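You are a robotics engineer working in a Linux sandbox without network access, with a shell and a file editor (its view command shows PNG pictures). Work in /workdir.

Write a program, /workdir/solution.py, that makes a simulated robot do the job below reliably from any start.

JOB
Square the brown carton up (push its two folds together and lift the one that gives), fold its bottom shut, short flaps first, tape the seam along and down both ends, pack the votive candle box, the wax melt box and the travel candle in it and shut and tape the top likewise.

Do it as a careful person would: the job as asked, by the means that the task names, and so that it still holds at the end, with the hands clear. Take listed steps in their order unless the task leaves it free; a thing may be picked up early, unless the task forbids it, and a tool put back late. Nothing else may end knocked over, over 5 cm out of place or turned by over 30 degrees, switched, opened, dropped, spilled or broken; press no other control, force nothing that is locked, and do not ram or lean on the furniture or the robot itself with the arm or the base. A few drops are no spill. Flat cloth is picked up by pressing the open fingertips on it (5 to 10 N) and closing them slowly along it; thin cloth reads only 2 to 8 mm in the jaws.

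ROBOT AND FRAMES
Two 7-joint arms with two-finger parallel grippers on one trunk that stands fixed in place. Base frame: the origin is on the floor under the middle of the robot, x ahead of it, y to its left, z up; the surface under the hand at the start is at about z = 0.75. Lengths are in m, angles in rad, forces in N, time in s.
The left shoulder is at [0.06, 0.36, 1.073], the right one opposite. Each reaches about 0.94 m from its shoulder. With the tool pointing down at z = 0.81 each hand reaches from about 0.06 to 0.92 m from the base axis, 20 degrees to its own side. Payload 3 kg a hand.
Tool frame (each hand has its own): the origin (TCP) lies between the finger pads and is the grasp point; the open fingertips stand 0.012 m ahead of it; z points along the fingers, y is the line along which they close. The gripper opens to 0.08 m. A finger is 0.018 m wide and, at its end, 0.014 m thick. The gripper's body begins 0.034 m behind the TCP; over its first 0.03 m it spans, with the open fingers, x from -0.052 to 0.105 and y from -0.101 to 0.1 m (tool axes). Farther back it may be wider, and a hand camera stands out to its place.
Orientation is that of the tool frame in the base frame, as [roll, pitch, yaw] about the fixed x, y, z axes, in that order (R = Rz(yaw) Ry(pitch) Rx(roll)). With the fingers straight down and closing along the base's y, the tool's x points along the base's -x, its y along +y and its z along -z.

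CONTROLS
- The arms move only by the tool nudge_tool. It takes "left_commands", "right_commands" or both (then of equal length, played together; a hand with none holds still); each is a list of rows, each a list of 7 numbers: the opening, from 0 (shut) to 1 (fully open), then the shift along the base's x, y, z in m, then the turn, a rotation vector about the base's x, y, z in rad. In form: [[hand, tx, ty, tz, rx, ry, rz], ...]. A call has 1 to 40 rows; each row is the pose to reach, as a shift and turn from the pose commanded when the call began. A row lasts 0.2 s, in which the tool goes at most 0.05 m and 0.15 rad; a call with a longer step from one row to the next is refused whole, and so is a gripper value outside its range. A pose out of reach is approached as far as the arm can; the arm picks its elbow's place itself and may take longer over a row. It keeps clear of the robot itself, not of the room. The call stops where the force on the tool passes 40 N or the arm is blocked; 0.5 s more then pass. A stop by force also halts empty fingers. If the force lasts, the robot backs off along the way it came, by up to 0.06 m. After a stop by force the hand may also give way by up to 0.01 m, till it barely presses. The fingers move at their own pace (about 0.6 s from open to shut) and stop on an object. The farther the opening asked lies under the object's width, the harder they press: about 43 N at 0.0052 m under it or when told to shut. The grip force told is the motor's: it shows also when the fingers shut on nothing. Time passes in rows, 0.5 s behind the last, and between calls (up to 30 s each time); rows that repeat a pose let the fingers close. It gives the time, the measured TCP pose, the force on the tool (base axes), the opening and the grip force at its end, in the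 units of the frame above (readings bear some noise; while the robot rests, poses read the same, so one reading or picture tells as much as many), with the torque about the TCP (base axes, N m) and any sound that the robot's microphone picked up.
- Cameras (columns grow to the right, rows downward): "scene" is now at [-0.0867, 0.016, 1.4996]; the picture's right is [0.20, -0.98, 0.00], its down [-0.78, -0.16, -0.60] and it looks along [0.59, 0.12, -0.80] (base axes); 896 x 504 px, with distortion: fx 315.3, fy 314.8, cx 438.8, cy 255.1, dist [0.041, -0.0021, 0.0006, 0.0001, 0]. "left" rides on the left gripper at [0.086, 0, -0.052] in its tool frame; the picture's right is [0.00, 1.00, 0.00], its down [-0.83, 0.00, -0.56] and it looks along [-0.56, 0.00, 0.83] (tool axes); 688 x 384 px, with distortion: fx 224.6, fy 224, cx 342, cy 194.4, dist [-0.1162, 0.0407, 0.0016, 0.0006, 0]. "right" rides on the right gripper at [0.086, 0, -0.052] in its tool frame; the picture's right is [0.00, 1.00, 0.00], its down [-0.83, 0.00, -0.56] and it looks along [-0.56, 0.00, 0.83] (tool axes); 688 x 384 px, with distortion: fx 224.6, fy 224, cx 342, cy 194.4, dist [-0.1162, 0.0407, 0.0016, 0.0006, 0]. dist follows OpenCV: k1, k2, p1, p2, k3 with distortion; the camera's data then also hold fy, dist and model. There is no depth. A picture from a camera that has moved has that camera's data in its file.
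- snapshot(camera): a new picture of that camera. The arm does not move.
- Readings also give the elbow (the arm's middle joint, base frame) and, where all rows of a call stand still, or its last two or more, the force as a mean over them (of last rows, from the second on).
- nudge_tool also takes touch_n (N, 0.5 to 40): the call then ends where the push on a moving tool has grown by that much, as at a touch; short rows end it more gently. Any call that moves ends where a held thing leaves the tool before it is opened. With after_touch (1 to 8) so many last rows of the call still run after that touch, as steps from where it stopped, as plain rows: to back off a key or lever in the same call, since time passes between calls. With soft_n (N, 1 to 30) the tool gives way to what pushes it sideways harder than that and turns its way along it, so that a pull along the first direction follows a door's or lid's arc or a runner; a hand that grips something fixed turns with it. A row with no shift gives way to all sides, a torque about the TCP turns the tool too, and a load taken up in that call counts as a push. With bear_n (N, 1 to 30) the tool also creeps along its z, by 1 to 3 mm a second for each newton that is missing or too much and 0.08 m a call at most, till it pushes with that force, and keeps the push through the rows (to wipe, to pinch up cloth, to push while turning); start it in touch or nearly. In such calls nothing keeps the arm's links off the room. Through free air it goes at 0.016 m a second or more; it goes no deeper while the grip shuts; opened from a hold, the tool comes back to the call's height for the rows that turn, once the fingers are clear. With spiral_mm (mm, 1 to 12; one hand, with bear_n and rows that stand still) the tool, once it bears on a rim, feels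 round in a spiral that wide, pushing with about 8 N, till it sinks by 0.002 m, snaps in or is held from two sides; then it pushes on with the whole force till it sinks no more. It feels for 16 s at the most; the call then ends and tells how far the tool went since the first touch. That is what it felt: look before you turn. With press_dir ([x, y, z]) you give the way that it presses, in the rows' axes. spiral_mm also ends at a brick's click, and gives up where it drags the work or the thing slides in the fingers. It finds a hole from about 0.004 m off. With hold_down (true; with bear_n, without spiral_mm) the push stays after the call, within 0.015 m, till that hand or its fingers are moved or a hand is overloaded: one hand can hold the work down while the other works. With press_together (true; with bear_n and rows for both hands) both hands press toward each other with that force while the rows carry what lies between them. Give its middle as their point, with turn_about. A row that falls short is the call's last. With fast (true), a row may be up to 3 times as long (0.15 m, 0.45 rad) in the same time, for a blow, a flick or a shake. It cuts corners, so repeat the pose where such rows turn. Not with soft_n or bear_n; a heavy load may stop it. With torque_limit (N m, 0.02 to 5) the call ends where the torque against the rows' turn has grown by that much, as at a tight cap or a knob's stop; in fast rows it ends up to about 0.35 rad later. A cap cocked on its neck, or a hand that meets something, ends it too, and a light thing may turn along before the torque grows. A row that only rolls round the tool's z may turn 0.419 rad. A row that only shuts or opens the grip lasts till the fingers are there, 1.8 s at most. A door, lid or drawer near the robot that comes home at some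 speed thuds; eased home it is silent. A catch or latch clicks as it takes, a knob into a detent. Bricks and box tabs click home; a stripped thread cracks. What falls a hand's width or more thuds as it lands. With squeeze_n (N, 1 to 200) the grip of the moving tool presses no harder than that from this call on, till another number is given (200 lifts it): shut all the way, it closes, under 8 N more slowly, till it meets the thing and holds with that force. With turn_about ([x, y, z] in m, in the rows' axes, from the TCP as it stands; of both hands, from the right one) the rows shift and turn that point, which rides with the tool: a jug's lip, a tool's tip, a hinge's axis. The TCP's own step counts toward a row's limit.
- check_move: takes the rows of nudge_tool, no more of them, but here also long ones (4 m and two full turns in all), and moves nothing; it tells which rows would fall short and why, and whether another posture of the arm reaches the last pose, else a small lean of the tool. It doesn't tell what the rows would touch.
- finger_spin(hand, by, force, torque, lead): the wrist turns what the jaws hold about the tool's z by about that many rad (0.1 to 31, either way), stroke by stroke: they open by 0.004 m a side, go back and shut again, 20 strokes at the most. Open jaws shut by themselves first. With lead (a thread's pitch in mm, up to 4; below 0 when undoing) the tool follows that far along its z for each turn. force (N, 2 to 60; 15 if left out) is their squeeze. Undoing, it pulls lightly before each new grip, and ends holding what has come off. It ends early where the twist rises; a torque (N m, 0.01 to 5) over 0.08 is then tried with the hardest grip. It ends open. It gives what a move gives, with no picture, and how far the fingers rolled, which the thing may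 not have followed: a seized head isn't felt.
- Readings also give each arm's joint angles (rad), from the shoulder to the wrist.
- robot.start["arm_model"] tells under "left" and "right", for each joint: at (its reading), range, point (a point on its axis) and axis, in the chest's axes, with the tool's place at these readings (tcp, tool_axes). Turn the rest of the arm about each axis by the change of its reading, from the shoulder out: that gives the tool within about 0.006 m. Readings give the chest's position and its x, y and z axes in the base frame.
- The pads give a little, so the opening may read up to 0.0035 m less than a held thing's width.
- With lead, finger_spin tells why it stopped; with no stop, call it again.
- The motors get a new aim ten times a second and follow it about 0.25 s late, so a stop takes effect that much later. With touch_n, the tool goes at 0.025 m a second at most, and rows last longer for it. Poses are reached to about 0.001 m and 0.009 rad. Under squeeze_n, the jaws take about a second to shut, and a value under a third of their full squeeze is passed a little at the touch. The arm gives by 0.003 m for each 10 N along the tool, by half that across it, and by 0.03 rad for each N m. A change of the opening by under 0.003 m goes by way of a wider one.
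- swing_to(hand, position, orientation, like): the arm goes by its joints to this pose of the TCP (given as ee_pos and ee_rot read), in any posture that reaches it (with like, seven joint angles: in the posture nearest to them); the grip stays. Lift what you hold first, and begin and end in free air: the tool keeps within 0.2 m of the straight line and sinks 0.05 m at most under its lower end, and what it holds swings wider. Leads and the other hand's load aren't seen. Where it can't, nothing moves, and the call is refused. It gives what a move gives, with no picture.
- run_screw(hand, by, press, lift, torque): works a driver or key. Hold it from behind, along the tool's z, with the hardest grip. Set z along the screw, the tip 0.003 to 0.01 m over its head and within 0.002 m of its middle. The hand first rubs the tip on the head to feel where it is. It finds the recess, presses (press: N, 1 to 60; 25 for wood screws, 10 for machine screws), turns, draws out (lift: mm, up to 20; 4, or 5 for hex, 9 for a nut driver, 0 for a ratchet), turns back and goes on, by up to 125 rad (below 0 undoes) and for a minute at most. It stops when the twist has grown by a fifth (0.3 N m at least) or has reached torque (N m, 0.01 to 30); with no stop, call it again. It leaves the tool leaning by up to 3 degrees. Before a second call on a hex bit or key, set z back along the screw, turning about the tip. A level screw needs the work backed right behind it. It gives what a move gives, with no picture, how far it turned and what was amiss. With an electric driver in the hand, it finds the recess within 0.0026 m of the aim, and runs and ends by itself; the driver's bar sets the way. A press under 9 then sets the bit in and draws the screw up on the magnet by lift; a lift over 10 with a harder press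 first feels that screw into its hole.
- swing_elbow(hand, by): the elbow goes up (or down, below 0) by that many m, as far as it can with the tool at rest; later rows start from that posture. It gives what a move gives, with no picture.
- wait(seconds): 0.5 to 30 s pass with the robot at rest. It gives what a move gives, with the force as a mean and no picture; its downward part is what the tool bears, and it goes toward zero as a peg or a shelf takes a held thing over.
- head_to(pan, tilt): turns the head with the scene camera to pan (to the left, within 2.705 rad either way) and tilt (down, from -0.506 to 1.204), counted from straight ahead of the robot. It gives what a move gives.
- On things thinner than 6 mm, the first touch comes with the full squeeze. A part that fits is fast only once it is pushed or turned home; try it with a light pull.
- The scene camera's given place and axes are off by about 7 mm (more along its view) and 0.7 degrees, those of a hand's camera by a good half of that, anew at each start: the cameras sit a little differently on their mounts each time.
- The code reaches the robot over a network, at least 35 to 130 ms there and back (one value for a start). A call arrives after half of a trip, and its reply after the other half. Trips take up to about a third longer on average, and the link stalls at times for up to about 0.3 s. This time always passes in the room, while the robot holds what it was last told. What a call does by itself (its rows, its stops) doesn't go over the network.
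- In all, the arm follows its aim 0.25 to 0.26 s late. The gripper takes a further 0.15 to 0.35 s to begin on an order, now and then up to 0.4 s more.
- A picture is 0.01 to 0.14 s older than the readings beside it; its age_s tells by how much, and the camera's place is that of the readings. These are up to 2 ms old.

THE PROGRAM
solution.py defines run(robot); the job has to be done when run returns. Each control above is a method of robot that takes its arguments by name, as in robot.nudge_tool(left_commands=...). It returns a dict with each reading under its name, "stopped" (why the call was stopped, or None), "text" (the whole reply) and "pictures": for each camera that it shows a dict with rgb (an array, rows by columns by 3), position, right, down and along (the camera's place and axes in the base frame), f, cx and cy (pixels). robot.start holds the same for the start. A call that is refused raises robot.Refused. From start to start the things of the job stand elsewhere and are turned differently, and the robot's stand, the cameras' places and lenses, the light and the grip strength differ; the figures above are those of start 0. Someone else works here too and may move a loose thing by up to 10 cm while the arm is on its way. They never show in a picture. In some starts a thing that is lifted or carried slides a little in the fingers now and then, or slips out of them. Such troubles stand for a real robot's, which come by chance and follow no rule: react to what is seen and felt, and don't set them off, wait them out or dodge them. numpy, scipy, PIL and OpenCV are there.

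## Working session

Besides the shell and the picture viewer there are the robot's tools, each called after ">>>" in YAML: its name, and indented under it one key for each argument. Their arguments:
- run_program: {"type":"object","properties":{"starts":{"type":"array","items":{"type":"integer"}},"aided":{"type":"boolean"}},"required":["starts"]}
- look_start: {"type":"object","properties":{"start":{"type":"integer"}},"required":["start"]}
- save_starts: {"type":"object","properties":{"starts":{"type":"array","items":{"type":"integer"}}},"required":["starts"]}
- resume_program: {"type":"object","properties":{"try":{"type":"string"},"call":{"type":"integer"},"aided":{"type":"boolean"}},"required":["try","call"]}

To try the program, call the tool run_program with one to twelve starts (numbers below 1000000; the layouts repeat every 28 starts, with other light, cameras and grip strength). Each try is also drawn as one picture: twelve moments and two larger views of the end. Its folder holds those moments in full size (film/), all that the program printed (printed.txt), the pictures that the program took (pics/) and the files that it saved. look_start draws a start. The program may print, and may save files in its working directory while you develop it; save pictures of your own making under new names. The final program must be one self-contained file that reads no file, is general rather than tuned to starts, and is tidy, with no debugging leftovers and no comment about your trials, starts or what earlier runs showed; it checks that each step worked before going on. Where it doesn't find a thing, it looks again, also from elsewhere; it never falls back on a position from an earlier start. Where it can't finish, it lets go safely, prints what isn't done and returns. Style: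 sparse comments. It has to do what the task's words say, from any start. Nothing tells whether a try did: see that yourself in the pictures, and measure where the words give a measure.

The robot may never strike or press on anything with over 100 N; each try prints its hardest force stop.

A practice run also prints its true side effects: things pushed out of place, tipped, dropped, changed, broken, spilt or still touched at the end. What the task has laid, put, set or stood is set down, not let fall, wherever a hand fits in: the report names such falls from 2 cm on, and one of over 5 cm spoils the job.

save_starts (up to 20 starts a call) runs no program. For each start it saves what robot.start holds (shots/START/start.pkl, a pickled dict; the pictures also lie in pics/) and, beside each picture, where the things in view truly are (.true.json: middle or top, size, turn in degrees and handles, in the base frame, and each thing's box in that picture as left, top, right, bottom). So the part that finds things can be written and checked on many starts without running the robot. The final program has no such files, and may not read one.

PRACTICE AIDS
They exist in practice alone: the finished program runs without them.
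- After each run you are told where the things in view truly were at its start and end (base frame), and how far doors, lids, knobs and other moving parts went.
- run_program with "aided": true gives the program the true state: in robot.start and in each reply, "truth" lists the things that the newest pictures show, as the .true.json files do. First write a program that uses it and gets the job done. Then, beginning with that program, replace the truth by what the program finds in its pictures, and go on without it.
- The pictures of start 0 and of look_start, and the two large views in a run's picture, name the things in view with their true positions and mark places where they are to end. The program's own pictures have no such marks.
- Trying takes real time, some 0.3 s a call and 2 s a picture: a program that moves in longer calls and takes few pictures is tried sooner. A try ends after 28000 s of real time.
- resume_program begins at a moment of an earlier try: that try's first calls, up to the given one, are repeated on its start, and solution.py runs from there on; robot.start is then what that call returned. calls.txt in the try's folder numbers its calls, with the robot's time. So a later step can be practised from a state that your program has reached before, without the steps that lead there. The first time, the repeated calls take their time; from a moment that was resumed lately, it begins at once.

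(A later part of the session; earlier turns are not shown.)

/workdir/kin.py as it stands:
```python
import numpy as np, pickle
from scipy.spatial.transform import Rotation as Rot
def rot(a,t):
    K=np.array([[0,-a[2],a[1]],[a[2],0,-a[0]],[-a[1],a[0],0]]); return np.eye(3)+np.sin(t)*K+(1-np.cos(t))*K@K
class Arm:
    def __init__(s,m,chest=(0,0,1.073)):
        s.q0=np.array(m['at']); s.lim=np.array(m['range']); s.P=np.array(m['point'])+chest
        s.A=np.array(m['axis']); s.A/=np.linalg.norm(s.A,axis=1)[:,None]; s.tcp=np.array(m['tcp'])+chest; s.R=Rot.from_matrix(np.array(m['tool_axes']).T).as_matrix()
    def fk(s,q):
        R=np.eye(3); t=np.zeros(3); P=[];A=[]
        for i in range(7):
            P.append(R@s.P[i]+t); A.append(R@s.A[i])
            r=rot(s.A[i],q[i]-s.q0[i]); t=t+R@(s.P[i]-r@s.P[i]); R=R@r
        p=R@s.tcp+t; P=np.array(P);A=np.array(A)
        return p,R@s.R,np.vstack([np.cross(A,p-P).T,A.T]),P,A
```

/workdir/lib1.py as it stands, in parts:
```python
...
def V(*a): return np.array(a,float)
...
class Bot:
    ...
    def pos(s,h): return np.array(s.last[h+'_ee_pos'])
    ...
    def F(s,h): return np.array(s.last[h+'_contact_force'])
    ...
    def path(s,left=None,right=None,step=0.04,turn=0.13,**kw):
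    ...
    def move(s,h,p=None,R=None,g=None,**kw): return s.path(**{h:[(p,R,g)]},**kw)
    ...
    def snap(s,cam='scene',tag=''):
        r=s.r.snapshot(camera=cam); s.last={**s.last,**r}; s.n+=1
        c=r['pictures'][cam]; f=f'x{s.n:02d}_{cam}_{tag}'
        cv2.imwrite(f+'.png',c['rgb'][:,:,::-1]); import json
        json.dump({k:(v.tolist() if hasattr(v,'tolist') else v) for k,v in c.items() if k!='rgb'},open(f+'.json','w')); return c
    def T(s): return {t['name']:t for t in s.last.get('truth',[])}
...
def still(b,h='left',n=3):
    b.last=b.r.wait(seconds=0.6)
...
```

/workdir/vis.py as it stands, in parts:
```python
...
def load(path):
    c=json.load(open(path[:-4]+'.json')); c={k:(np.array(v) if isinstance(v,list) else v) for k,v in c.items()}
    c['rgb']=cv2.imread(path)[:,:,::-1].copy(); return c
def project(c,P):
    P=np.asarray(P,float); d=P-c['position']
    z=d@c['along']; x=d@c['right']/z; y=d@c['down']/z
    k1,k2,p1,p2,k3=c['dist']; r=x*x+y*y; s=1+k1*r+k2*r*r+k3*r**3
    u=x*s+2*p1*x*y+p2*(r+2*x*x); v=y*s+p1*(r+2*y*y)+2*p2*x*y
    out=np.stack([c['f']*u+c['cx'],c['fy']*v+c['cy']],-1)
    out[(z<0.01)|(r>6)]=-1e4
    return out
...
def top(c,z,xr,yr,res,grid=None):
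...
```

>>> run_program:
  starts: [37]
  aided: true

```text
start 37: the program ran to its end; ended at 53 s after 34 calls; force stops 2, the hardest at 50 N; side effects: none; picture: runs/025_start37/film.png
truly, at the start (base frame, m): brown carton middle [0.44, 0.16, 0.752], turned -90.0 degrees; votive candle box middle [0.43, 0.395, 0.77], turned 58.0 degrees; brown carton inside top [0.398, 0.16, 0.823], turned -90.0 degrees; wax melt box middle [0.338, 0.453, 0.764], turned 93.0 degrees; travel candle middle [0.626, 0.402, 0.77], turned 110.0 degrees; brown carton back wall middle [0.44, 0.02, 0.761], turned to 178.0 degrees (shut 90.0, open 0.0); brown carton back top flap middle [0.524, 0.02, 0.761], turned to 0.0 degrees (shut 90.0, open 0.0); brown carton front top flap middle [0.524, 0.16, 0.752], turned to 0.0 degrees (shut 90.0, open 0.0); brown carton left wall middle [0.44, 0.19, 0.758], turned to 2.0 degrees (shut 90.0, open 0.0); brown carton left top flap middle [0.52, 0.19, 0.758], turned to 0.0 degrees (shut 90.0, open 0.0); brown carton back bottom flap middle [0.356, 0.02, 0.761], turned to 0.0 degrees (shut 90.0, open 0.0); brown carton front bottom flap middle [0.356, 0.16, 0.752], turned to 0.0 degrees (shut 90.0, open 0.0); brown carton left bottom flap middle [0.36, 0.19, 0.758], turned to 0.0 degrees (shut 90.0, open 0.0); carton leaflet middle [0.769, 0.09, 0.883], turned -90.0 degrees; red tape gun middle [0.459, -0.213, 0.779], turned 5.0 degrees
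truly, at the end (base frame, m): brown carton middle [0.438, 0.104, 0.752], turned -89.0 degrees; votive candle box middle [0.43, 0.395, 0.77], turned 58.0 degrees; brown carton inside top [0.396, 0.103, 0.823], turned -89.0 degrees; wax melt box middle [0.338, 0.453, 0.764], turned 93.0 degrees; travel candle middle [0.626, 0.402, 0.77], turned 110.0 degrees; brown carton right wall middle [0.441, -0.033, 0.813], turned to 59.9 degrees (shut 90.0, open 0.0); brown carton back wall middle [0.44, 0.034, 0.877], turned to 120.1 degrees (shut 90.0, open 0.0); brown carton right bottom flap middle [0.361, -0.034, 0.813], turned to -0.0 degrees (shut 90.0, open 0.0); brown carton back bottom flap middle [0.356, 0.032, 0.877], turned to 0.0 degrees (shut 90.0, open 0.0); brown carton right top flap middle [0.521, -0.031, 0.813], turned to -0.0 degrees (shut 90.0, open 0.0); brown carton back top flap middle [0.524, 0.036, 0.877], turned to 0.0 degrees (shut 90.0, open 0.0); red tape gun middle [0.459, -0.213, 0.779], turned 5.0 degrees; brown carton front bottom flap middle [0.355, 0.102, 0.752], turned to 0.1 degrees (shut 90.0, open 0.0); brown carton front top flap middle [0.522, 0.106, 0.752], turned to 0.2 degrees (shut 90.0, open 0.0); brown carton left wall middle [0.437, 0.171, 0.815], turned to 59.9 degrees (shut 90.0, open 0.0); brown carton left bottom flap middle [0.357, 0.169, 0.815], turned to 0.0 degrees (shut 90.0, open 0.0)
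truly, parts that move: brown carton back wall turns from 90 (shut) to 0 (open) degrees: 178 at the start, 45 to 178 on the way, 120.1 at the end; brown carton back top flap turns from 90 (shut) to 0 (open) degrees: 0 at the start, 0 to 0 on the way, 0 at the end; brown carton front top flap turns from 90 (shut) to 0 (open) degrees: 0 at the start, 0 to 0.2 on the way, 0.2 at the end; brown carton left wall turns from 90 (shut) to 0 (open) degrees: 2 at the start, 2 to 135 on the way, 59.9 at the end; brown carton left top flap turns from 90 (shut) to 0 (open) degrees: 0 at the start, 0 to 0 on the way, 0 at the end; brown carton back bottom flap turns from 90 (shut) to 0 (open) degrees: 0 at the start, 0 to 0 on the way, 0 at the end; brown carton front bottom flap turns from 90 (shut) to 0 (open) degrees: 0 at the start, 0 to 0.1 on the way, 0.1 at the end; brown carton left bottom flap turns from 90 (shut) to 0 (open) degrees: 0 at the start, 0 to 0 on the way, 0 at the end
push [-20.   2.] [20.8  2.1] 2.0 [0.16, 0.752]
-0.07886838029232099 0.007581919010697935 0.007734131087028084 0.33966838029232094
arc 10 [-19.2   1.5] [18.3 -1.8] 9.5 [0.149, 0.752]
arc 25 [-12.8   2.9] [12.6 -1. ] 25.2 [0.125, 0.753]
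arc 45 [-4.5  0.7] [ 3.9 -2. ] 44.5 [0.08, 0.753]
arc 60 [-3.3  1.7] [4.2 0.7] 57.0 [0.083, 0.752]
arc 70 [-7.4  1.2] [6.7 6.9] 65.4 [0.086, 0.752]
arc 80 [-9.4  9.6] [9.4 9.6] 75.3 [0.086, 0.752]
arc 85 [-10.8  10.9] [12.6  9.8] 80.3 [0.086, 0.752]
left off [-2.7 10.3] [-0.3 -0.2] 81.5 [0.086, 0.752]
top 90 [-0.7 10.8] [ 0.3 -0.4] 90.2 [0.087, 0.752]
top 95 [-1.2 12.3] [-0.5  0.1] 95.2 [0.087, 0.752]
top 100 [ 1.  10.8] [-0.7 -0.1] 100.7 [0.087, 0.752]
top 110 [ 2.3 10.1] [0.1 0.4] 111.0 [0.087, 0.752]
top 120 [3.3 9.3] [0.6 0.7] 121.4 [0.086, 0.752]
top 135 [-5.7 11.3] [0.3 0.2] 135.0 [0.09, 0.752]
  STOP right in row 4 (right hand): the force on the tool passed its limit at 50 0.035 0.04 [0.444  0.1364 0.8664] [-0.1 -0.1  1.7]
top 150 [-0.1  1.7] [-0.1 -0.2] 135.0 [0.103, 0.752]
  STOP right in row 4 (right hand): the force on the tool passed its limit at 48 0.017 0.01 [0.4453 0.1403 0.8661] [ 0.5 -1.1  4.2]
top 135 [-1.1  4.2] [ 0.3 -0.5] 135.0 [0.108, 0.752]
top 120 [1.2 2. ] [-0.5  0.5] 123.3 [0.092, 0.752]
top 110 [0.5 3.2] [0.6 0.5] 113.4 [0.092, 0.752]
top 100 [1.  4.3] [ 0.3 -0.3] 103.0 [0.092, 0.752]
top 90 [0.9 6. ] [ 0.2 -0.6] 93.0 [0.092, 0.752]
top 80 [-1.7  9.9] [ 0.3 -0.1] 83.1 [0.092, 0.752]
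top 70 [-3.4 13.9] [ 0.  -0.8] 72.9 [0.092, 0.752]
top 60 [-1.3  1.7] [0.1 0. ] 57.0 [0.104, 0.752]
free [0.3 0.1] [0.5 0.3] 59.9 [0.104, 0.752]
```

```bash
cd /workdir; sed -n 12,26p runs/025*/calls.txt | tr '\n' ';'; cat lib1.py > solution.py; cat >> solution.py <<'E'
def run(robot):
    b=Bot(robot); b.g['right']=1; b.snap('scene')
    def s(t): print(t,b.pos('right')[1:],b.F('right')[1:],round(180-b.T()['brown carton back wall']['now'],1),b.T().get('brown carton',{}).get('centre',[0,0])[1:])
    s('start')
    t=(180-b.T()['brown carton back wall']['now'])*D; p0=b.p['right'].copy(); t0=t
    def go(a,dz=0,dy=0):
        nonlocal t
        ts=np.linspace(t,a*D,5)[1:]; t=a*D
        b.path(right=[(p0+0.14*V(0,np.cos(t0)-np.cos(u),np.sin(u)-np.sin(t0))+[0,dy,dz],) for u in ts],step=0.01); s(f'top {a}')
    go(133); b.last=robot.wait(seconds=3)
    go(128,0.002); go(120,0.004); go(110,0.006,-0.003); go(100,0.007,-0.005); go(90,0.007,-0.005); go(80,0.007,-0.005)
    b.move('right',b.p['right']+[0,-0.03,0.01],step=0.003); still(b); s('free')
    b.last=robot.wait(seconds=20); s('20 s')
E
```

```text
12 20.0 s nudge_tool;13 21.6 s nudge_tool;14 23.0 s nudge_tool;15 23.1 s snapshot;16 26.2 s nudge_tool;17 27.6 s nudge_tool;18 29.2 s nudge_tool;19 30.6 s nudge_tool;20 32.0 s nudge_tool;21 33.5 s nudge_tool;22 34.9 s nudge_tool;23 36.2 s nudge_tool;24 36.3 s snapshot;25 37.7 s nudge_tool;26 39.6 s nudge_tool;
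```

>>> resume_program:
  try: "025_start37"
  call: 22
  aided: true

```text
start 37: the program ran to its end; ended at 73 s after 12 calls; force stops 0; side effects: none; picture: runs/026_start37/film.png
truly, at the start (base frame, m): brown carton middle [0.44, 0.16, 0.752], turned -90.0 degrees; votive candle box middle [0.43, 0.395, 0.77], turned 58.0 degrees; brown carton inside top [0.398, 0.16, 0.823], turned -90.0 degrees; wax melt box middle [0.338, 0.453, 0.764], turned 93.0 degrees; travel candle middle [0.626, 0.402, 0.77], turned 110.0 degrees; brown carton back wall middle [0.44, 0.02, 0.761], turned to 178.0 degrees (shut 90.0, open 0.0); brown carton back top flap middle [0.524, 0.02, 0.761], turned to 0.0 degrees (shut 90.0, open 0.0); brown carton front top flap middle [0.524, 0.16, 0.752], turned to 0.0 degrees (shut 90.0, open 0.0); brown carton left wall middle [0.44, 0.19, 0.758], turned to 2.0 degrees (shut 90.0, open 0.0); brown carton left top flap middle [0.52, 0.19, 0.758], turned to 0.0 degrees (shut 90.0, open 0.0); brown carton back bottom flap middle [0.356, 0.02, 0.761], turned to 0.0 degrees (shut 90.0, open 0.0); brown carton front bottom flap middle [0.356, 0.16, 0.752], turned to 0.0 degrees (shut 90.0, open 0.0); brown carton left bottom flap middle [0.36, 0.19, 0.758], turned to 0.0 degrees (shut 90.0, open 0.0); carton leaflet middle [0.769, 0.09, 0.883], turned -90.0 degrees; red tape gun middle [0.459, -0.213, 0.779], turned 5.0 degrees
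truly, at the end (base frame, m): brown carton middle [0.441, 0.096, 0.752], turned -90.0 degrees; votive candle box middle [0.43, 0.395, 0.77], turned 58.0 degrees; brown carton inside top [0.399, 0.095, 0.823], turned -90.0 degrees; wax melt box middle [0.338, 0.453, 0.764], turned 93.0 degrees; travel candle middle [0.626, 0.402, 0.77], turned 110.0 degrees; brown carton right wall middle [0.441, -0.008, 0.824], turned to 88.9 degrees (shut 90.0, open 0.0); brown carton right bottom flap middle [0.361, -0.008, 0.823], turned to -0.0 degrees (shut 90.0, open 0.0); brown carton right top flap middle [0.521, -0.007, 0.823], turned to -0.0 degrees (shut 90.0, open 0.0); brown carton back wall middle [0.441, 0.093, 0.895], turned to 91.1 degrees (shut 90.0, open 0.0); brown carton back bottom flap middle [0.357, 0.093, 0.895], turned to 0.0 degrees (shut 90.0, open 0.0); brown carton back top flap middle [0.525, 0.093, 0.895], turned to 0.0 degrees (shut 90.0, open 0.0); brown carton front bottom flap middle [0.357, 0.095, 0.752], turned to 0.1 degrees (shut 90.0, open 0.0); red tape gun middle [0.459, -0.213, 0.779], turned 5.0 degrees; brown carton front top flap middle [0.525, 0.096, 0.752], turned to 0.1 degrees (shut 90.0, open 0.0); brown carton left wall middle [0.44, 0.196, 0.824], turned to 88.9 degrees (shut 90.0, open 0.0); brown carton left bottom flap middle [0.36, 0.196, 0.824], turned to 0.0 degrees (shut 90.0, open 0.0)
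truly, parts that move: brown carton back wall turns from 90 (shut) to 0 (open) degrees: 178 at the start, 45 to 178 on the way, 91.1 at the end; brown carton back top flap turns from 90 (shut) to 0 (open) degrees: 0 at the start, 0 to 0 on the way, 0 at the end; brown carton front top flap turns from 90 (shut) to 0 (open) degrees: 0 at the start, 0 to 0.1 on the way, 0.1 at the end; brown carton left wall turns from 90 (shut) to 0 (open) degrees: 2 at the start, 2 to 135 on the way, 88.9 at the end; brown carton left top flap turns from 90 (shut) to 0 (open) degrees: 0 at the start, 0 to 0 on the way, 0 at the end; brown carton back bottom flap turns from 90 (shut) to 0 (open) degrees: 0 at the start, 0 to 0 on the way, 0 at the end; brown carton front bottom flap turns from 90 (shut) to 0 (open) degrees: 0 at the start, 0 to 0.1 on the way, 0.1 at the end; brown carton left bottom flap turns from 90 (shut) to 0 (open) degrees: 0 at the start, 0 to 0 on the way, 0 at the end
start [0.1246 0.8653] [-2.9  5.6] 135.0 [0.094, 0.752]
top 133 [0.1216 0.8663] [1.5 1.1] 134.2 [0.094, 0.752]
top 128 [0.1119 0.8756] [1.  1.1] 128.3 [0.094, 0.752]
top 120 [0.0959 0.8889] [-0.5  0.4] 119.0 [0.095, 0.752]
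top 110 [0.0707 0.9015] [0.3 0.1] 106.9 [0.095, 0.752]
top 100 [0.0444 0.9079] [ 0.2 -0.4] 95.6 [0.095, 0.752]
top 90 [0.0211 0.9103] [-0.8  0.3] 88.9 [0.096, 0.752]
top 80 [-0.0035  0.9088] [-0.3 -1. ] 88.9 [0.096, 0.752]
free [-0.0337  0.918 ] [-1.4 -0.4] 88.9 [0.096, 0.752]
20 s [-0.0337  0.918 ] [-0.3  0.7] 88.9 [0.096, 0.752]
```

```bash
cd /workdir; python3 - <<'E'
import pickle,numpy as np
np.set_printoptions(precision=4,suppress=True,linewidth=160)
from kin import *
s=pickle.load(open('shots/9/start.pkl','rb'))
print([k for k in s])
for h in('left','right'):
    a=Arm(s['arm_model'][h]); p,R,J,P,A=a.fk(np.array([0,-0.5,0,1.57,0,1.57,0.]))
    print(h,a.lim.T); 
    p,R,J,P,A=a.fk(np.zeros(7)); print(np.hstack([P,A])); print(p); print(R)
for n in range(28):
    s=pickle.load(open(f'shots/{n}/start.pkl','rb')); print(n,s['left_ee_pos'],s['right_ee_pos'],s['chest position'],np.round(s['head pan, tilt'],2)) if n%4==0 else 0
E
```

```text
['stopped', 'text', 't', 'left_ee_pos', 'left_ee_rot', 'left_contact_force', 'left_torque', 'left_grip_width', 'left_grip_force', 'left_joint angles', 'left_elbow', 'right_ee_pos', 'right_ee_rot', 'right_contact_force', 'right_torque', 'right_grip_width', 'right_grip_force', 'right_joint angles', 'right_elbow', 'chest position', 'chest axes', 'head pan, tilt', 'pictures', 'arm_model']
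left [[-2.8623 -1.7279 -2.8623  0.1047 -2.8623 -0.576  -3.6477]
 [ 2.8623  1.7279  2.8623  3.0369  2.8623  3.1241  2.0769]]
[[ 0.06    0.36    1.073   0.      0.     -1.    ]
 [ 0.06    0.36    1.073  -0.      1.      0.    ]
 [ 0.06    0.36    1.389   0.0001  0.     -1.    ]
 [ 0.1424  0.36    1.389  -0.0001  1.     -0.0001]
 [ 0.0599  0.36    1.7731  0.0001 -0.0002 -1.    ]
 [ 0.0599  0.36    1.7731  0.      1.     -0.0001]
 [-0.0281  0.3601  1.88    0.0001 -0.0001 -1.    ]]
[-0.0281  0.3601  1.98  ]
[[ 1.      0.     -0.0001]
 [-0.      1.      0.0001]
 [ 0.0001 -0.0001  1.    ]]
right [[-2.8623 -1.7279 -2.8623  0.1047 -2.8623 -0.576  -3.6477]
 [ 2.8623  1.7279  2.8623  3.0369  2.8623  3.1241  2.0769]]
[[ 0.06   -0.36    1.073   0.      0.      1.    ]
 [ 0.06   -0.36    1.073  -0.0001  1.      0.    ]
 [ 0.0601 -0.36    1.389   0.     -0.      1.    ]
 [ 0.1425 -0.3599  1.389  -0.0001  1.     -0.    ]
 [ 0.0601 -0.3601  1.7731  0.     -0.      1.    ]
 [ 0.0601 -0.3601  1.7731 -0.0002  1.      0.    ]
 [-0.0279 -0.36    1.8801  0.      0.0001  1.    ]]
[-0.0279 -0.36    1.9801]
[[ 1.     -0.0003  0.    ]
 [ 0.0003  1.      0.0001]
 [-0.     -0.0001  1.    ]]
0 [0.3692, 0.3823, 1.0836] [0.5276, 0.0158, 0.9888] [0.0, -0.0, 1.0729] [0.2  0.93]
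4 [0.3482, 0.4229, 1.0402] [0.4083, 0.0405, 1.0618] [-0.0, 0.0001, 1.073] [0.4  0.77]
8 [0.4578, 0.4119, 1.09] [0.6409, -0.0133, 0.9954] [-0.0, -0.0, 1.073] [0.38 0.76]
12 [0.4302, 0.4757, 1.0331] [0.4798, 0.0717, 1.0313] [0.0001, 0.0001, 1.0731] [0.4  0.82]
16 [0.479, 0.4652, 1.0618] [0.629, 0.0393, 1.0325] [-0.0, -0.0, 1.0729] [0.41 0.86]
20 [0.3912, 0.4344, 1.0189] [0.5096, 0.0689, 1.0009] [-0.0001, 0.0002, 1.073] [0.49 0.82]
24 [0.3956, 0.5054, 1.0214] [0.408, 0.0472, 1.0687] [0.0, 0.0001, 1.073] [0.37 0.78]
```

```bash
mkdir -p /workdir/src && cd /workdir/src && cat > a_geom.py <<'E'
import cv2
import numpy as np
from scipy import ndimage, optimize
from scipy.spatial.transform import Rotation

DEG = np.pi / 180
EX, EY, EZ = np.eye(3)
SIDES = ('left', 'right')
OUT = {'left': 1, 'right': -1}
OTHER = {'left': 'right', 'right': 'left'}
DOWN = np.diag([-1.0, 1.0, -1.0])
TABLE = 0.75
TIP = 0.012
GIVE = 0.00033

LONG, WIDE, TALL, FLAP, CARD = 0.2, 0.14, 0.096, 0.07, 0.004


class Failed(Exception):
    pass


def vec(*values):
    return np.array(values, float)


def unit(v):
    return np.asarray(v, float) / np.linalg.norm(v)


def turn(axis, angle=1.0):
    return Rotation.from_rotvec(np.asarray(axis, float) * angle).as_matrix()


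def rotvec(R):
    return Rotation.from_matrix(R).as_rotvec()


def wrap(angle, period=2 * np.pi):
    return (angle + period / 2) % period - period / 2


def aim(z, x):
    z = unit(z)
    x = unit(np.asarray(x, float) - z * (z @ np.asarray(x, float)))
    return np.column_stack([x, np.cross(z, x), z])


def leaning(toward, lean, camera=1):
    """Fingers down, the wrist leant toward a level direction; camera=1 puts the camera on that side."""
    toward = np.asarray(toward, float)
    return aim(-EZ * np.cos(lean) - toward * np.sin(lean), camera * (toward * np.cos(lean) - EZ * np.sin(lean)))


def placed(point, R, local=(0, 0, TIP)):
    """The tool pose that brings a point of the tool frame to a point of the room."""
    return np.asarray(point, float) - R @ np.asarray(local, float), R


def raised(pose, by):
    return (pose[0] + EZ * by,) + tuple(pose[1:])


def between(a, b, share):
    return a[0] + (b[0] - a[0]) * share, turn(rotvec(b[1] @ a[1].T), share) @ a[1]


def steps(a, b, step, angle):
    far = max(np.linalg.norm(b[0] - a[0]) / step, np.linalg.norm(rotvec(b[1] @ a[1].T)) / angle)
    return max(1, int(np.ceil(far - 1e-6)))


class Frame:
    """A place on the table with a heading."""

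    def __init__(self, x, y, yaw):
        self.o, self.yaw, self.R = vec(x, y, TABLE), yaw, turn(EZ, yaw)
        self.x, self.y = self.R[:, 0], self.R[:, 1]

    def at(self, x=0.0, y=0.0, z=0.0):
        return self.o + self.R @ vec(x, y, z)

    def local(self, points):
        return (np.asarray(points) - self.o) @ self.R

    def moved(self, x=0.0, y=0.0, yaw=0.0):
        return Frame(*self.at(x, y)[:2], self.yaw + yaw)

    def facing(self, yaw, period=np.pi):
        return Frame(*self.o[:2], yaw + wrap(self.yaw - yaw, period))

    def __repr__(self):
        return f'({self.o[0]:.4f}, {self.o[1]:.4f}, {self.yaw / DEG:.1f})'


class Block:
    """An obstacle: a box in a frame, whose depth may taper toward its top."""

    def __init__(self, frame, x, y, z, taper=0.0):
        self.frame, self.taper = frame, taper
        low, high = np.array([x, y, z], float).T
        self.middle, self.half = (low + high) / 2, (high - low) / 2

    def distance(self, points):
        p = self.frame.local(points)
        d = np.abs(p - self.middle) - self.half
        if self.taper:
            d[..., 0] = (d[..., 0] + self.taper * p[..., 2]) / np.hypot(1, self.taper)
        return np.linalg.norm(np.maximum(d, 0), axis=-1) + np.minimum(d.max(-1), 0)
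E
cat > b_arm.py <<'E'


def lattice(xs, ys, zs, radius):
    return [(x, y, z, radius) for x in xs for y in ys for z in zs]


# Balls (x, y, z, radius) that cover the hand, in the tool frame.
HAND = np.array(
    lattice([0], np.linspace(-0.082, 0.082, 7), [-0.056, -0.088], 0.023)
    + lattice([-0.036], [0], [-0.055, -0.07], 0.02)
    + lattice([0.092], [0], [-0.062], 0.026)
    + lattice([0.06], [0], [-0.09], 0.018)
    + lattice([0], [0], [-0.135, -0.18], 0.05))
# Balls that cover the links: link, x, y (inward), z from the shoulder with all joints at zero, radius.
LINKS = np.array([
    (1, 0, 0, 0.1, 0.07), (2, 0, 0, 0.2, 0.07), (2, 0.03, 0, 0.28, 0.07),
    (2, 0.0825, 0.045, 0.316, 0.065), (2, 0.0825, -0.045, 0.316, 0.065),
    (3, 0.02, 0, 0.37, 0.07), (3, 0, 0, 0.44, 0.065), (4, 0, 0.01, 0.5, 0.062),
    (4, 0, 0.06, 0.56, 0.045), (4, 0, 0.085, 0.63, 0.04), (4, 0, 0.07, 0.7, 0.058),
    (5, 0, 0, 0.7, 0.055), (5, -0.088, 0, 0.665, 0.052), (5, -0.088, 0, 0.71, 0.052)])


class Arm:
    def __init__(self, side, model, chest):
        self.side, self.limits = side, np.array(model['range'], float)
        self.points = np.array(model['point'], float) + chest
        self.axes = np.array([unit(a) for a in model['axis']])
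        self.cross = np.array([np.cross(np.eye(3), a) for a in self.axes])
        self.tcp = np.array(model['tcp'], float) + chest
        self.tool = Rotation.from_matrix(np.array(model['tool_axes']).T).as_matrix()
        self.zero = np.array(model['at'], float)
        R, t = self.links(np.zeros((1, 7)))
        link = LINKS[:, 0].astype(int)
        upright = vec(*self.points[0, :2], chest[2]) + LINKS[:, 1:4] * [1, -OUT[side], 1]
        self.link, self.balls = link, np.einsum('bji,bj->bi', R[0, link], upright - t[0, link])

    def links(self, q):
        d = (q - self.zero)[:, :, None, None]
        r = np.eye(3) + np.sin(d) * self.cross + (1 - np.cos(d)) * (self.cross @ self.cross)
        shift = self.points - np.einsum('njab,jb->nja', r, self.points)
        R, t = r.copy(), shift.copy()
        for j in range(1, 7):
            R[:, j] = R[:, j - 1] @ r[:, j]
            t[:, j] = t[:, j - 1] + np.einsum('nab,nb->na', R[:, j - 1], shift[:, j])
        return R, t

    def forward(self, q):
        R, t = self.links(q)
        p = R[:, 6] @ self.tcp + t[:, 6]
        axes = np.einsum('njab,jb->nja', R, self.axes)
        points = np.einsum('njab,jb->nja', R, self.points) + t
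        J = np.concatenate([np.cross(axes, p[:, None] - points), axes], 2).transpose(0, 2, 1)
        return p, R[:, 6] @ self.tool, J

    def approach(self, q, pose, damping=1e-5, most=0.4):
        p, R, J = self.forward(q)
        error = np.concatenate([pose[0] - p, Rotation.from_matrix(pose[1] @ R.transpose(0, 2, 1)).as_rotvec()], 1)
        JJ = J @ J.transpose(0, 2, 1) + damping * np.eye(6)
        dq = np.einsum('nij,ni->nj', J, np.linalg.solve(JJ, error[..., None])[..., 0])
        return q + dq * np.minimum(1, most / (np.abs(dq).max(1, keepdims=True) + 1e-9)), np.abs(error).max(1)

    def postures(self, pose, near):
        """Postures with the elbow up that reach a pose."""
        rng = np.random.default_rng(0)
        low, high = vec(-1.6, -0.9, -1.6, 1.0, -2.4, 0.0, -3.3), vec(1.6, 1.2, 1.6, 2.9, 2.4, 2.6, 1.8)
        q = np.vstack([near + rng.normal(0, 0.35, (40, 7)), rng.uniform(low, high, (120, 7))])
        for k in range(30):
            q, error = self.approach(q, pose, 1e-3 if k < 24 else 1e-6)
            q = np.clip(q, *self.limits.T)
        q = q[(error < 1e-3) & (np.abs(q[:, [0, 2]]) < 2.2).all(1)]
        return q[np.unique(np.round(q / 0.25), axis=0, return_index=True)[1]] if len(q) else q

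    def follow(self, q, poses):
        """The joints' least motion along the poses, and how far it falls short of them."""
        track, short = [], np.zeros(len(q))
        for pose in poses:
            q = self.approach(self.approach(q, pose)[0], pose)[0]
            q, error = self.approach(q, pose)
            short = np.maximum(short, error)
            track.append(q)
        return np.stack(track, 1), short

    def body(self, q, extra=()):
        """Balls of links, hand and load for joint angles of any leading shape."""
        R, t = self.links(q.reshape(-1, 7))
        hand = np.vstack([HAND, *extra])
        at = np.concatenate([np.einsum('nbij,bj->nbi', R[:, self.link], self.balls) + t[:, self.link],
                             np.einsum('nij,bj->nbi', R[:, 6], hand[:, :3] @ self.tool.T + self.tcp) + t[:, 6, None]], 1)
        return at.reshape(*q.shape[:-1], -1, 3), np.concatenate([LINKS[:, 4], hand[:, 3]])

    def ease(self, track):
        """How far a track keeps from the joints' limits and from singular postures."""
        limit = np.minimum(track - self.limits[:, 0], self.limits[:, 1] - track).min((1, 2))
        J = self.forward(track.reshape(-1, 7))[2] * vec(3, 3, 3, 1, 1, 1)[:, None]
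        agility = np.linalg.svd(J, compute_uv=False)[:, -1].reshape(track.shape[:2]).min(1)
        return limit, agility
E
cd /workdir; cat > ovl.py <<'E'
import sys,pickle,numpy as np,cv2
exec(open('src/a_geom.py').read()+open('src/b_arm.py').read())
import vis
ims=[]
for n in (0,9):
    s=pickle.load(open(f'shots/{n}/start.pkl','rb')); c=vis.load(f'shots/{n}/pics/000_scene.png'); im=c['rgb'][:,:,::-1].copy()
    for h in SIDES:
        a=Arm(h,s['arm_model'][h],np.array(s['chest position'])); q=np.array([s[h+'_joint angles']])
        P,r=a.body(q); P=P[0]
        for p,rr,i in zip(P,r,range(99)):
            z=(p-c['position'])@c['along']
            if z>0.05:
                u=vis.project(c,p[None])[0]; cv2.circle(im,tuple(int(v) for v in u),int(c['f']*rr/z),(0,255,0) if i<14 else (0,0,255),1)
        p,R,J=a.forward(q); print(p-s[h+'_ee_pos'],a.ease(q[None]))
    ims.append(im)
cv2.imwrite('v/a.png',np.hstack(ims))
E
python3 ovl.py
```

```text
[[-0.00029912  0.00015449 -0.00031895]] (array([0.30387]), array([0.54096547]))
[[ 6.59009709e-04 -4.40695863e-04  9.61628112e-05]] (array([1.06287]), array([0.42655912]))
[[-2.76862679e-04  3.31749073e-05 -3.63766539e-04]] (array([0.25787]), array([0.53994807]))
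[[-1.20033149e-04 -4.08871005e-07 -1.65377881e-04]] (array([1.19187]), array([0.40171242]))
```

View /workdir/v/a.png

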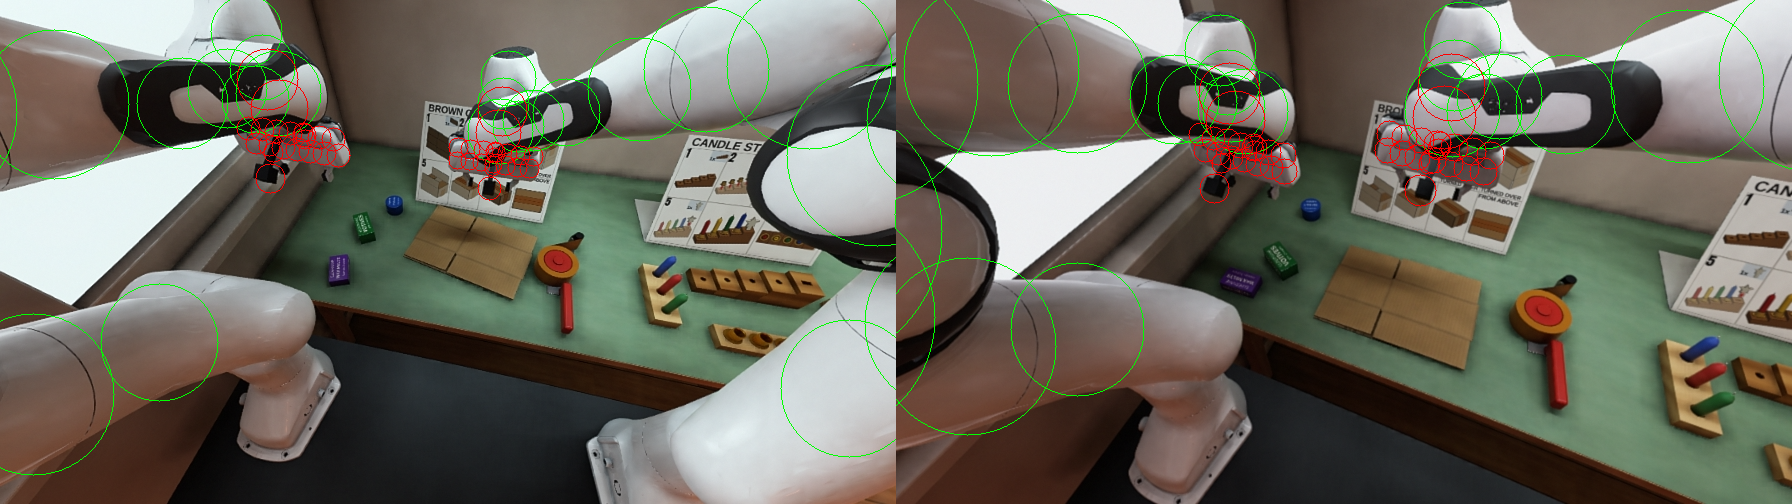

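```bash
cd /workdir/src && cat > c_rig.py <<'E'


def dense(poses, step=0.04, angle=0.15):
    path = [poses[0][:2]]
    for a, b in zip(poses, poses[1:]):
        n = steps(a, b, step, angle)
        path += [between(a, b, (i + 1) / n) for i in range(n)]
    return path


class Rig:
    """Both arms: keeps the commanded poses, picks postures and keeps clear of the room."""

    def __init__(self, robot):
        self.robot, self.now = robot, dict(robot.start)
        chest = np.array(self.now['chest position'], float)
        self.arm = {s: Arm(s, self.now['arm_model'][s], chest) for s in SIDES}
        self.aimed = {s: self.pose(s) for s in SIDES}
        self.grip = {s: min(1.0, self.width(s) / 0.08) for s in SIDES}
        self.load = {s: [] for s in SIDES}
        self.room = {}

    def pose(self, side):
        return np.array(self.now[side + '_ee_pos']), Rotation.from_euler('xyz', self.now[side + '_ee_rot']).as_matrix()

    def force(self, side):
        return np.array(self.now[side + '_contact_force'])

    def torque(self, side):
        return np.array(self.now[side + '_torque'])

    def width(self, side):
        return self.now[side + '_grip_width']

    def joints(self, side):
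        return np.array(self.now[side + '_joint angles'])

    def shifted(self, side, by):
        return self.aimed[side][0] + by, self.aimed[side][1]

    def wait(self, seconds=0.5):
        self.now.update(self.robot.wait(seconds=seconds))

    def move(self, paths, step=0.04, angle=0.13, **options):
        """Plays waypoints (position, rotation[, opening]) of one or both hands together; tells if it was stopped."""
        last, grip, rows = dict(self.aimed), dict(self.grip), {s: [] for s in paths}
        for k in range(max(map(len, paths.values()))):
            goal = {s: path[min(k, len(path) - 1)] for s, path in paths.items()}
            n = max(steps(last[s], goal[s], step, angle) for s in paths)
            for s in paths:
                grip[s] = goal[s][2] if len(goal[s]) > 2 else grip[s]
                rows[s] += [(*between(last[s], goal[s], (i + 1) / n), grip[s]) for i in range(n)]
                last[s] = goal[s][:2]
        for first in range(0, len(next(iter(rows.values()))), 40):
            part = {s: rows[s][first:first + 40] for s in paths}
            commands = {s + '_commands': [[float(g), *map(float, p - self.aimed[s][0]), *map(float, rotvec(R @ self.aimed[s][1].T))]
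                                          for p, R, g in part[s]] for s in paths}
            self.now.update(self.robot.nudge_tool(**commands, **options))
            stopped = bool(self.now['stopped'])
            for s in paths:
                self.aimed[s], self.grip[s] = part[s][-1][:2], part[s][-1][2]
                stopped |= steps(self.pose(s), self.aimed[s], 0.025, 0.15) > 1
            trace(self, paths, stopped, options)  # DEV
            if stopped:
                self.aimed.update({s: self.pose(s) for s in paths})
                return True
        return False

    def go(self, paths, **options):
        if self.move(paths, **options):
            raise Failed('a move was stopped')

    def set_grip(self, side, opening, **options):
        self.move({side: [(*self.aimed[side], opening)]}, **options)

    def gaps(self, side, track, ignore=()):
        """The least clearance of the links and of the hand, for each track."""
        at, radius = self.arm[side].body(track, self.load[side])
        gap = np.full(at.shape[:-1], 1.0)
        for name, block in self.room.items():
            if name not in ignore:
                gap = np.minimum(gap, block.distance(at))
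        gap, links = (gap - radius).min(1), len(LINKS)
        table = (at[:, :, :links, 2] - radius[:links]).min((1, 2)) - TABLE
        return np.minimum(gap[:, :links].min(1), table), gap[:, links:].min(1)

    def rate(self, side, q, poses, ignore=()):
        """Rates start postures for a path: 1 is ample, under 0 impossible."""
        track, short = self.arm[side].follow(q, dense(poses))
        limit, agility = self.arm[side].ease(track)
        links, hand = self.gaps(side, track, ignore)
        marks = np.array([(limit - 0.06) / 0.25, (agility - 0.05) / 0.15, links / 0.04, 0.5 + hand / 0.02, 2 - short / 0.001])
        self.marks = marks  # DEV
        return np.minimum(marks, 1).min(0) + 0.03 * np.minimum(marks[:3], 3).sum(0), track

    def best(self, side, poses, ignore=()):
        q = self.arm[side].postures(poses[0], self.joints(side))
        if not len(q):
            return np.array([-9.0]), None
        marks, track = self.rate(side, q, poses, ignore)
        order = np.argsort(-marks + 0.02 * np.abs(q - self.joints(side)).sum(1))
        return marks[order], track[order]

    def apart(self, side, track, other_track):
        a, ra = self.arm[side].body(track, self.load[side])
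        b, rb = self.arm[OTHER[side]].body(other_track, self.load[OTHER[side]])
        return (np.linalg.norm(a[..., :, None, :] - b[..., None, :, :], axis=-1) - ra[:, None] - rb).min()

    def reach(self, side, poses, opening=None, ignore=()):
        """Brings a hand to the first of the poses, in a posture from which it can follow the rest."""
        opening = self.grip[side] if opening is None else opening
        marks, tracks = self.best(side, poses, ignore)
        if marks[0] < 0:
            raise Failed('a pose is out of reach')
        here, goal, now = self.aimed[side], poses[0][:2], self.joints(side)[None]
        other = self.joints(OTHER[side])[None]
        for route in self.routes(here, goal):
            mark, track = self.rate(side, now, [here] + route)
            if mark[0] > 0 and self.apart(side, track[0], other) > 0.015:
                if self.rate(side, track[:, -1], poses, ignore)[0][0] > min(0.85, marks[0] - 0.15):
                    return self.go({side: [(*w, opening) for w in route]}, step=0.048, angle=0.145)
        for mark, track in zip(marks[:8], tracks):
            for up, down in ((0, 0), (0.1, 0), (0, 0.1), (0.1, 0.1), (0.2, 0.1), (0.2, 0.2)):
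                rise, rising = self.rate(side, now, [here, raised(here, up)])
                fall, falling = self.rate(side, track[:1], [goal, raised(goal, down)])
                swing = np.linspace(rising[0, -1], falling[0, -1], 20)
                gap = min(*np.ravel(self.gaps(side, swing[None])), self.apart(side, swing, other))
                if min(mark - marks[0] + 0.25, mark) < 0 or (up and rise[0] < 0) or fall[0] < 0 or gap < 0.015:
                    continue
                if up or opening != self.grip[side]:
                    self.go({side: [(*raised(here, up), opening)]})
                    here, now = self.aimed[side], self.joints(side)[None]
                if self.swing(side, raised(goal, down), swing[-1]):
                    return self.go({side: [goal]}) if down else None
        raise Failed('no clear way for the arm')

    @staticmethod
    def routes(here, goal):
        yield [goal]
        top = max(here[0][2], goal[0][2])
        for z in (top, top + 0.08, top + 0.16):
            yield [raised(here, z - here[0][2]), raised(goal, z - goal[0][2]), goal]

    def swing(self, side, pose, like):
        try:
            self.now.update(self.robot.swing_to(hand=side, position=pose[0].tolist(), like=like.tolist(),
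                                                orientation=Rotation.from_matrix(pose[1]).as_euler('xyz').tolist()))
        except self.robot.Refused as e:
            print('  swing refused', str(e)[:150])  # DEV
            return False
        self.aimed[side] = self.pose(side)
        print('  swing', side, np.abs(self.joints(side) - like).max().round(2), self.now['stopped'] or '')  # DEV
        if self.now['stopped']:
            raise Failed('a swing was stopped')
        return True
E
cat > z_dev.py <<'E'


np.set_printoptions(precision=4, suppress=True, linewidth=170)
import json
_n = [0]
def trace(rig, paths, stopped, options):
    extra = [l[:130] for l in rig.now['text'].split('\n') if l.split(':')[0].split('_')[0] not in ('t', 'left', 'right', 'chest position', 'chest axes', 'head pan, tilt', 'stops so far') and 'so far' not in l and not l.startswith('stopped')]
    if extra: print('  TEXT', extra)
    if stopped and not ('touch_n' in options and 'changed' in str(rig.now['stopped'])):
        print('  STOP', round(rig.now['t'], 1), str(rig.now['stopped'])[:110], [(s, rig.pose(s)[0] - rig.aimed[s][0]) for s in paths])
def snap(rig, cam='scene', tag=''):
    r = rig.robot.snapshot(camera=cam); c = r['pictures'][cam]
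    if 'truth' in r: rig.now['truth'] = r['truth']
    _n[0] += 1; f = f'x{_n[0]:02d}_{cam}_{tag}'
    cv2.imwrite(f + '.png', c['rgb'][:, :, ::-1])
    json.dump({k: (v.tolist() if hasattr(v, 'tolist') else v) for k, v in c.items() if k != 'rgb'}, open(f + '.json', 'w'))
    return c
def T(rig): return {t['name']: t for t in rig.now.get('truth', [])}
def state(rig, tag=''):
    o = []
    for n, t in T(rig).items():
        if 'flap' in n: w = n.split(); o.append(f"{w[3][0].upper()}{w[2][0] if w[2] != 'back' else 'k'}:{t['now']:.0f}")
        elif 'wall' in n and ('left' in n or 'right' in n): o.append(f"sq:{t['now']:.0f}")
        elif n == 'brown carton inside': o.append(f"in{t['top']}{t['yaw']}")
    print(tag, round(rig.now['t']), 'FL', rig.force('left'), 'FR', rig.force('right'), ' '.join(sorted(set(o))))
def true_room(rig, wall=0.59):
    F = Frame(0, 0, 0)
    rig.room['wall'] = Block(F, (-1, 2), (wall - 0.03, wall + 0.5), (-1, 2))
    rig.room['sill'] = Block(F, (-1, 2), (wall - 0.07, wall + 0.5), (0.21, 0.26))
    for n, t in T(rig).items():
        if 'size' in t and 'centre' in t and n != 'brown carton':
            f = Frame(*t['centre'][:2], t['yaw'] * DEG); s = np.array(t['size']) / 2
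            if 'leaflet' in n: rig.room[n] = Block(f.moved(yaw=np.pi / 2), (-s[1], s[1]), (-s[0], s[0]), (0, 2 * s[2]), 0.36)
            else: rig.room[n] = Block(f, (-s[0], s[0]), (-s[1], s[1]), (0, 2 * s[2]))
def cam_pose(pos, target, up=(0, 0, -1)):
    a = unit(np.array(target) - np.array(pos)); r = unit(np.cross(a, up)); d = np.cross(a, r)
    C = np.array([[0, 1, 0], [-0.8267, 0, -0.5625], [-0.5625, 0, 0.8267]]).T
    R = Rotation.from_matrix(np.array([r, d, a]).T @ C.T).as_matrix()
    return np.array(pos) - R @ np.array([0.086, 0, -0.052]), R
E
cd /workdir; cat > mk.sh <<'E'
#!/bin/bash
# mk.sh exp.py : builds solution.py from the sources and an experiment
cd /workdir; cat src/[a-y]_*.py src/z_dev.py "$@" > solution.py; python3 -m py_compile solution.py
E
chmod +x mk.sh; mkdir -p exp; cat > exp/ops.py <<'E'

def clasp_pose(frame, side, half, centre, pitch, lean=45 * DEG):
    out = OUT[side] * frame.y
    return placed(centre + out * half, turn(frame.y, pitch) @ leaning(out, lean), (-0.009, 0, TIP))

def tip_over(rig, frame, half, z0, z1, dx=0.0, p0=-45, p1=45, top=0.155):
    def at(side, gap, z, pitch, x=0.0): return clasp_pose(frame, side, half + gap, frame.at(x, 0, z), pitch * DEG)
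    def carry(s, gap): return [at(s, gap, z0, p0), at(s, gap, z0 + 0.01, p0), at(s, gap, top - 0.02, p0 + 10, dx * 0.2), at(s, gap, top, (p0 + p1) / 2, dx / 2), at(s, gap, top - 0.005, p1 - 15, dx), at(s, gap, z1 + 0.008, p1, dx)]
    for s in SIDES:
        path = [at(s, 0.04, z0 + 0.1, p0), at(s, 0.015, z0, p0)] + carry(s, 0) + [at(s, 0.02, z1, p1, dx), at(s, 0.05, z1 + 0.1, p1, dx)]
        m, _ = rig.best(s, path); print(s, m[:3], rig.marks.max(1))
        rig.reach(s, path, 0.6)
    rig.go({s: [at(s, 0.015, z0 + 0.02, p0), at(s, 0.012, z0, p0), at(s, 0.002, z0, p0)] for s in SIDES}, step=0.02)
    gap = 0.002
    for i in range(6):
        f = (rig.force('left') - rig.force('right')) @ frame.y / 2
        if f > 5.5: break
        gap -= min(0.003, (8 - f) * GIVE)
        rig.go({s: [at(s, gap, z0, p0)] for s in SIDES}, step=0.002)
    state(rig, f'clasp {gap:.4f}')
    rig.go({s: carry(s, gap) for s in SIDES}, step=0.015, angle=0.08); state(rig, 'carried')
    rig.go({s: [at(s, gap, z1, p1, dx)] for s in SIDES}, step=0.002); state(rig, 'down')
    rig.go({s: [at(s, gap + 0.003, z1, p1, dx), at(s, 0.02, z1, p1, dx)] for s in SIDES}, step=0.005)
    rig.go({s: [at(s, 0.05, z1 + 0.1, p1, dx)] for s in SIDES}); state(rig, 'free')
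E
cat > exp/e1.py <<'E'
def run(robot):
    rig = Rig(robot); snap(rig); true_room(rig)
    f = Frame(0.441, 0.095, 0)
    rig.room['carton'] = Block(f, (-0.12, 0.12), (-0.09, 0.09), (0, 0.14))
    rig.go({'right': [rig.shifted('right', vec(0, -0.03, 0.08))]})
    del rig.room['carton']
    tip_over(rig, f, 0.104, 0.074, 0.118)
    snap(rig); state(rig)
E
./mk.sh exp/ops.py exp/e1.py; tail -1 runs/026*/calls.txt
```

```text
34 73.0 s wait
```

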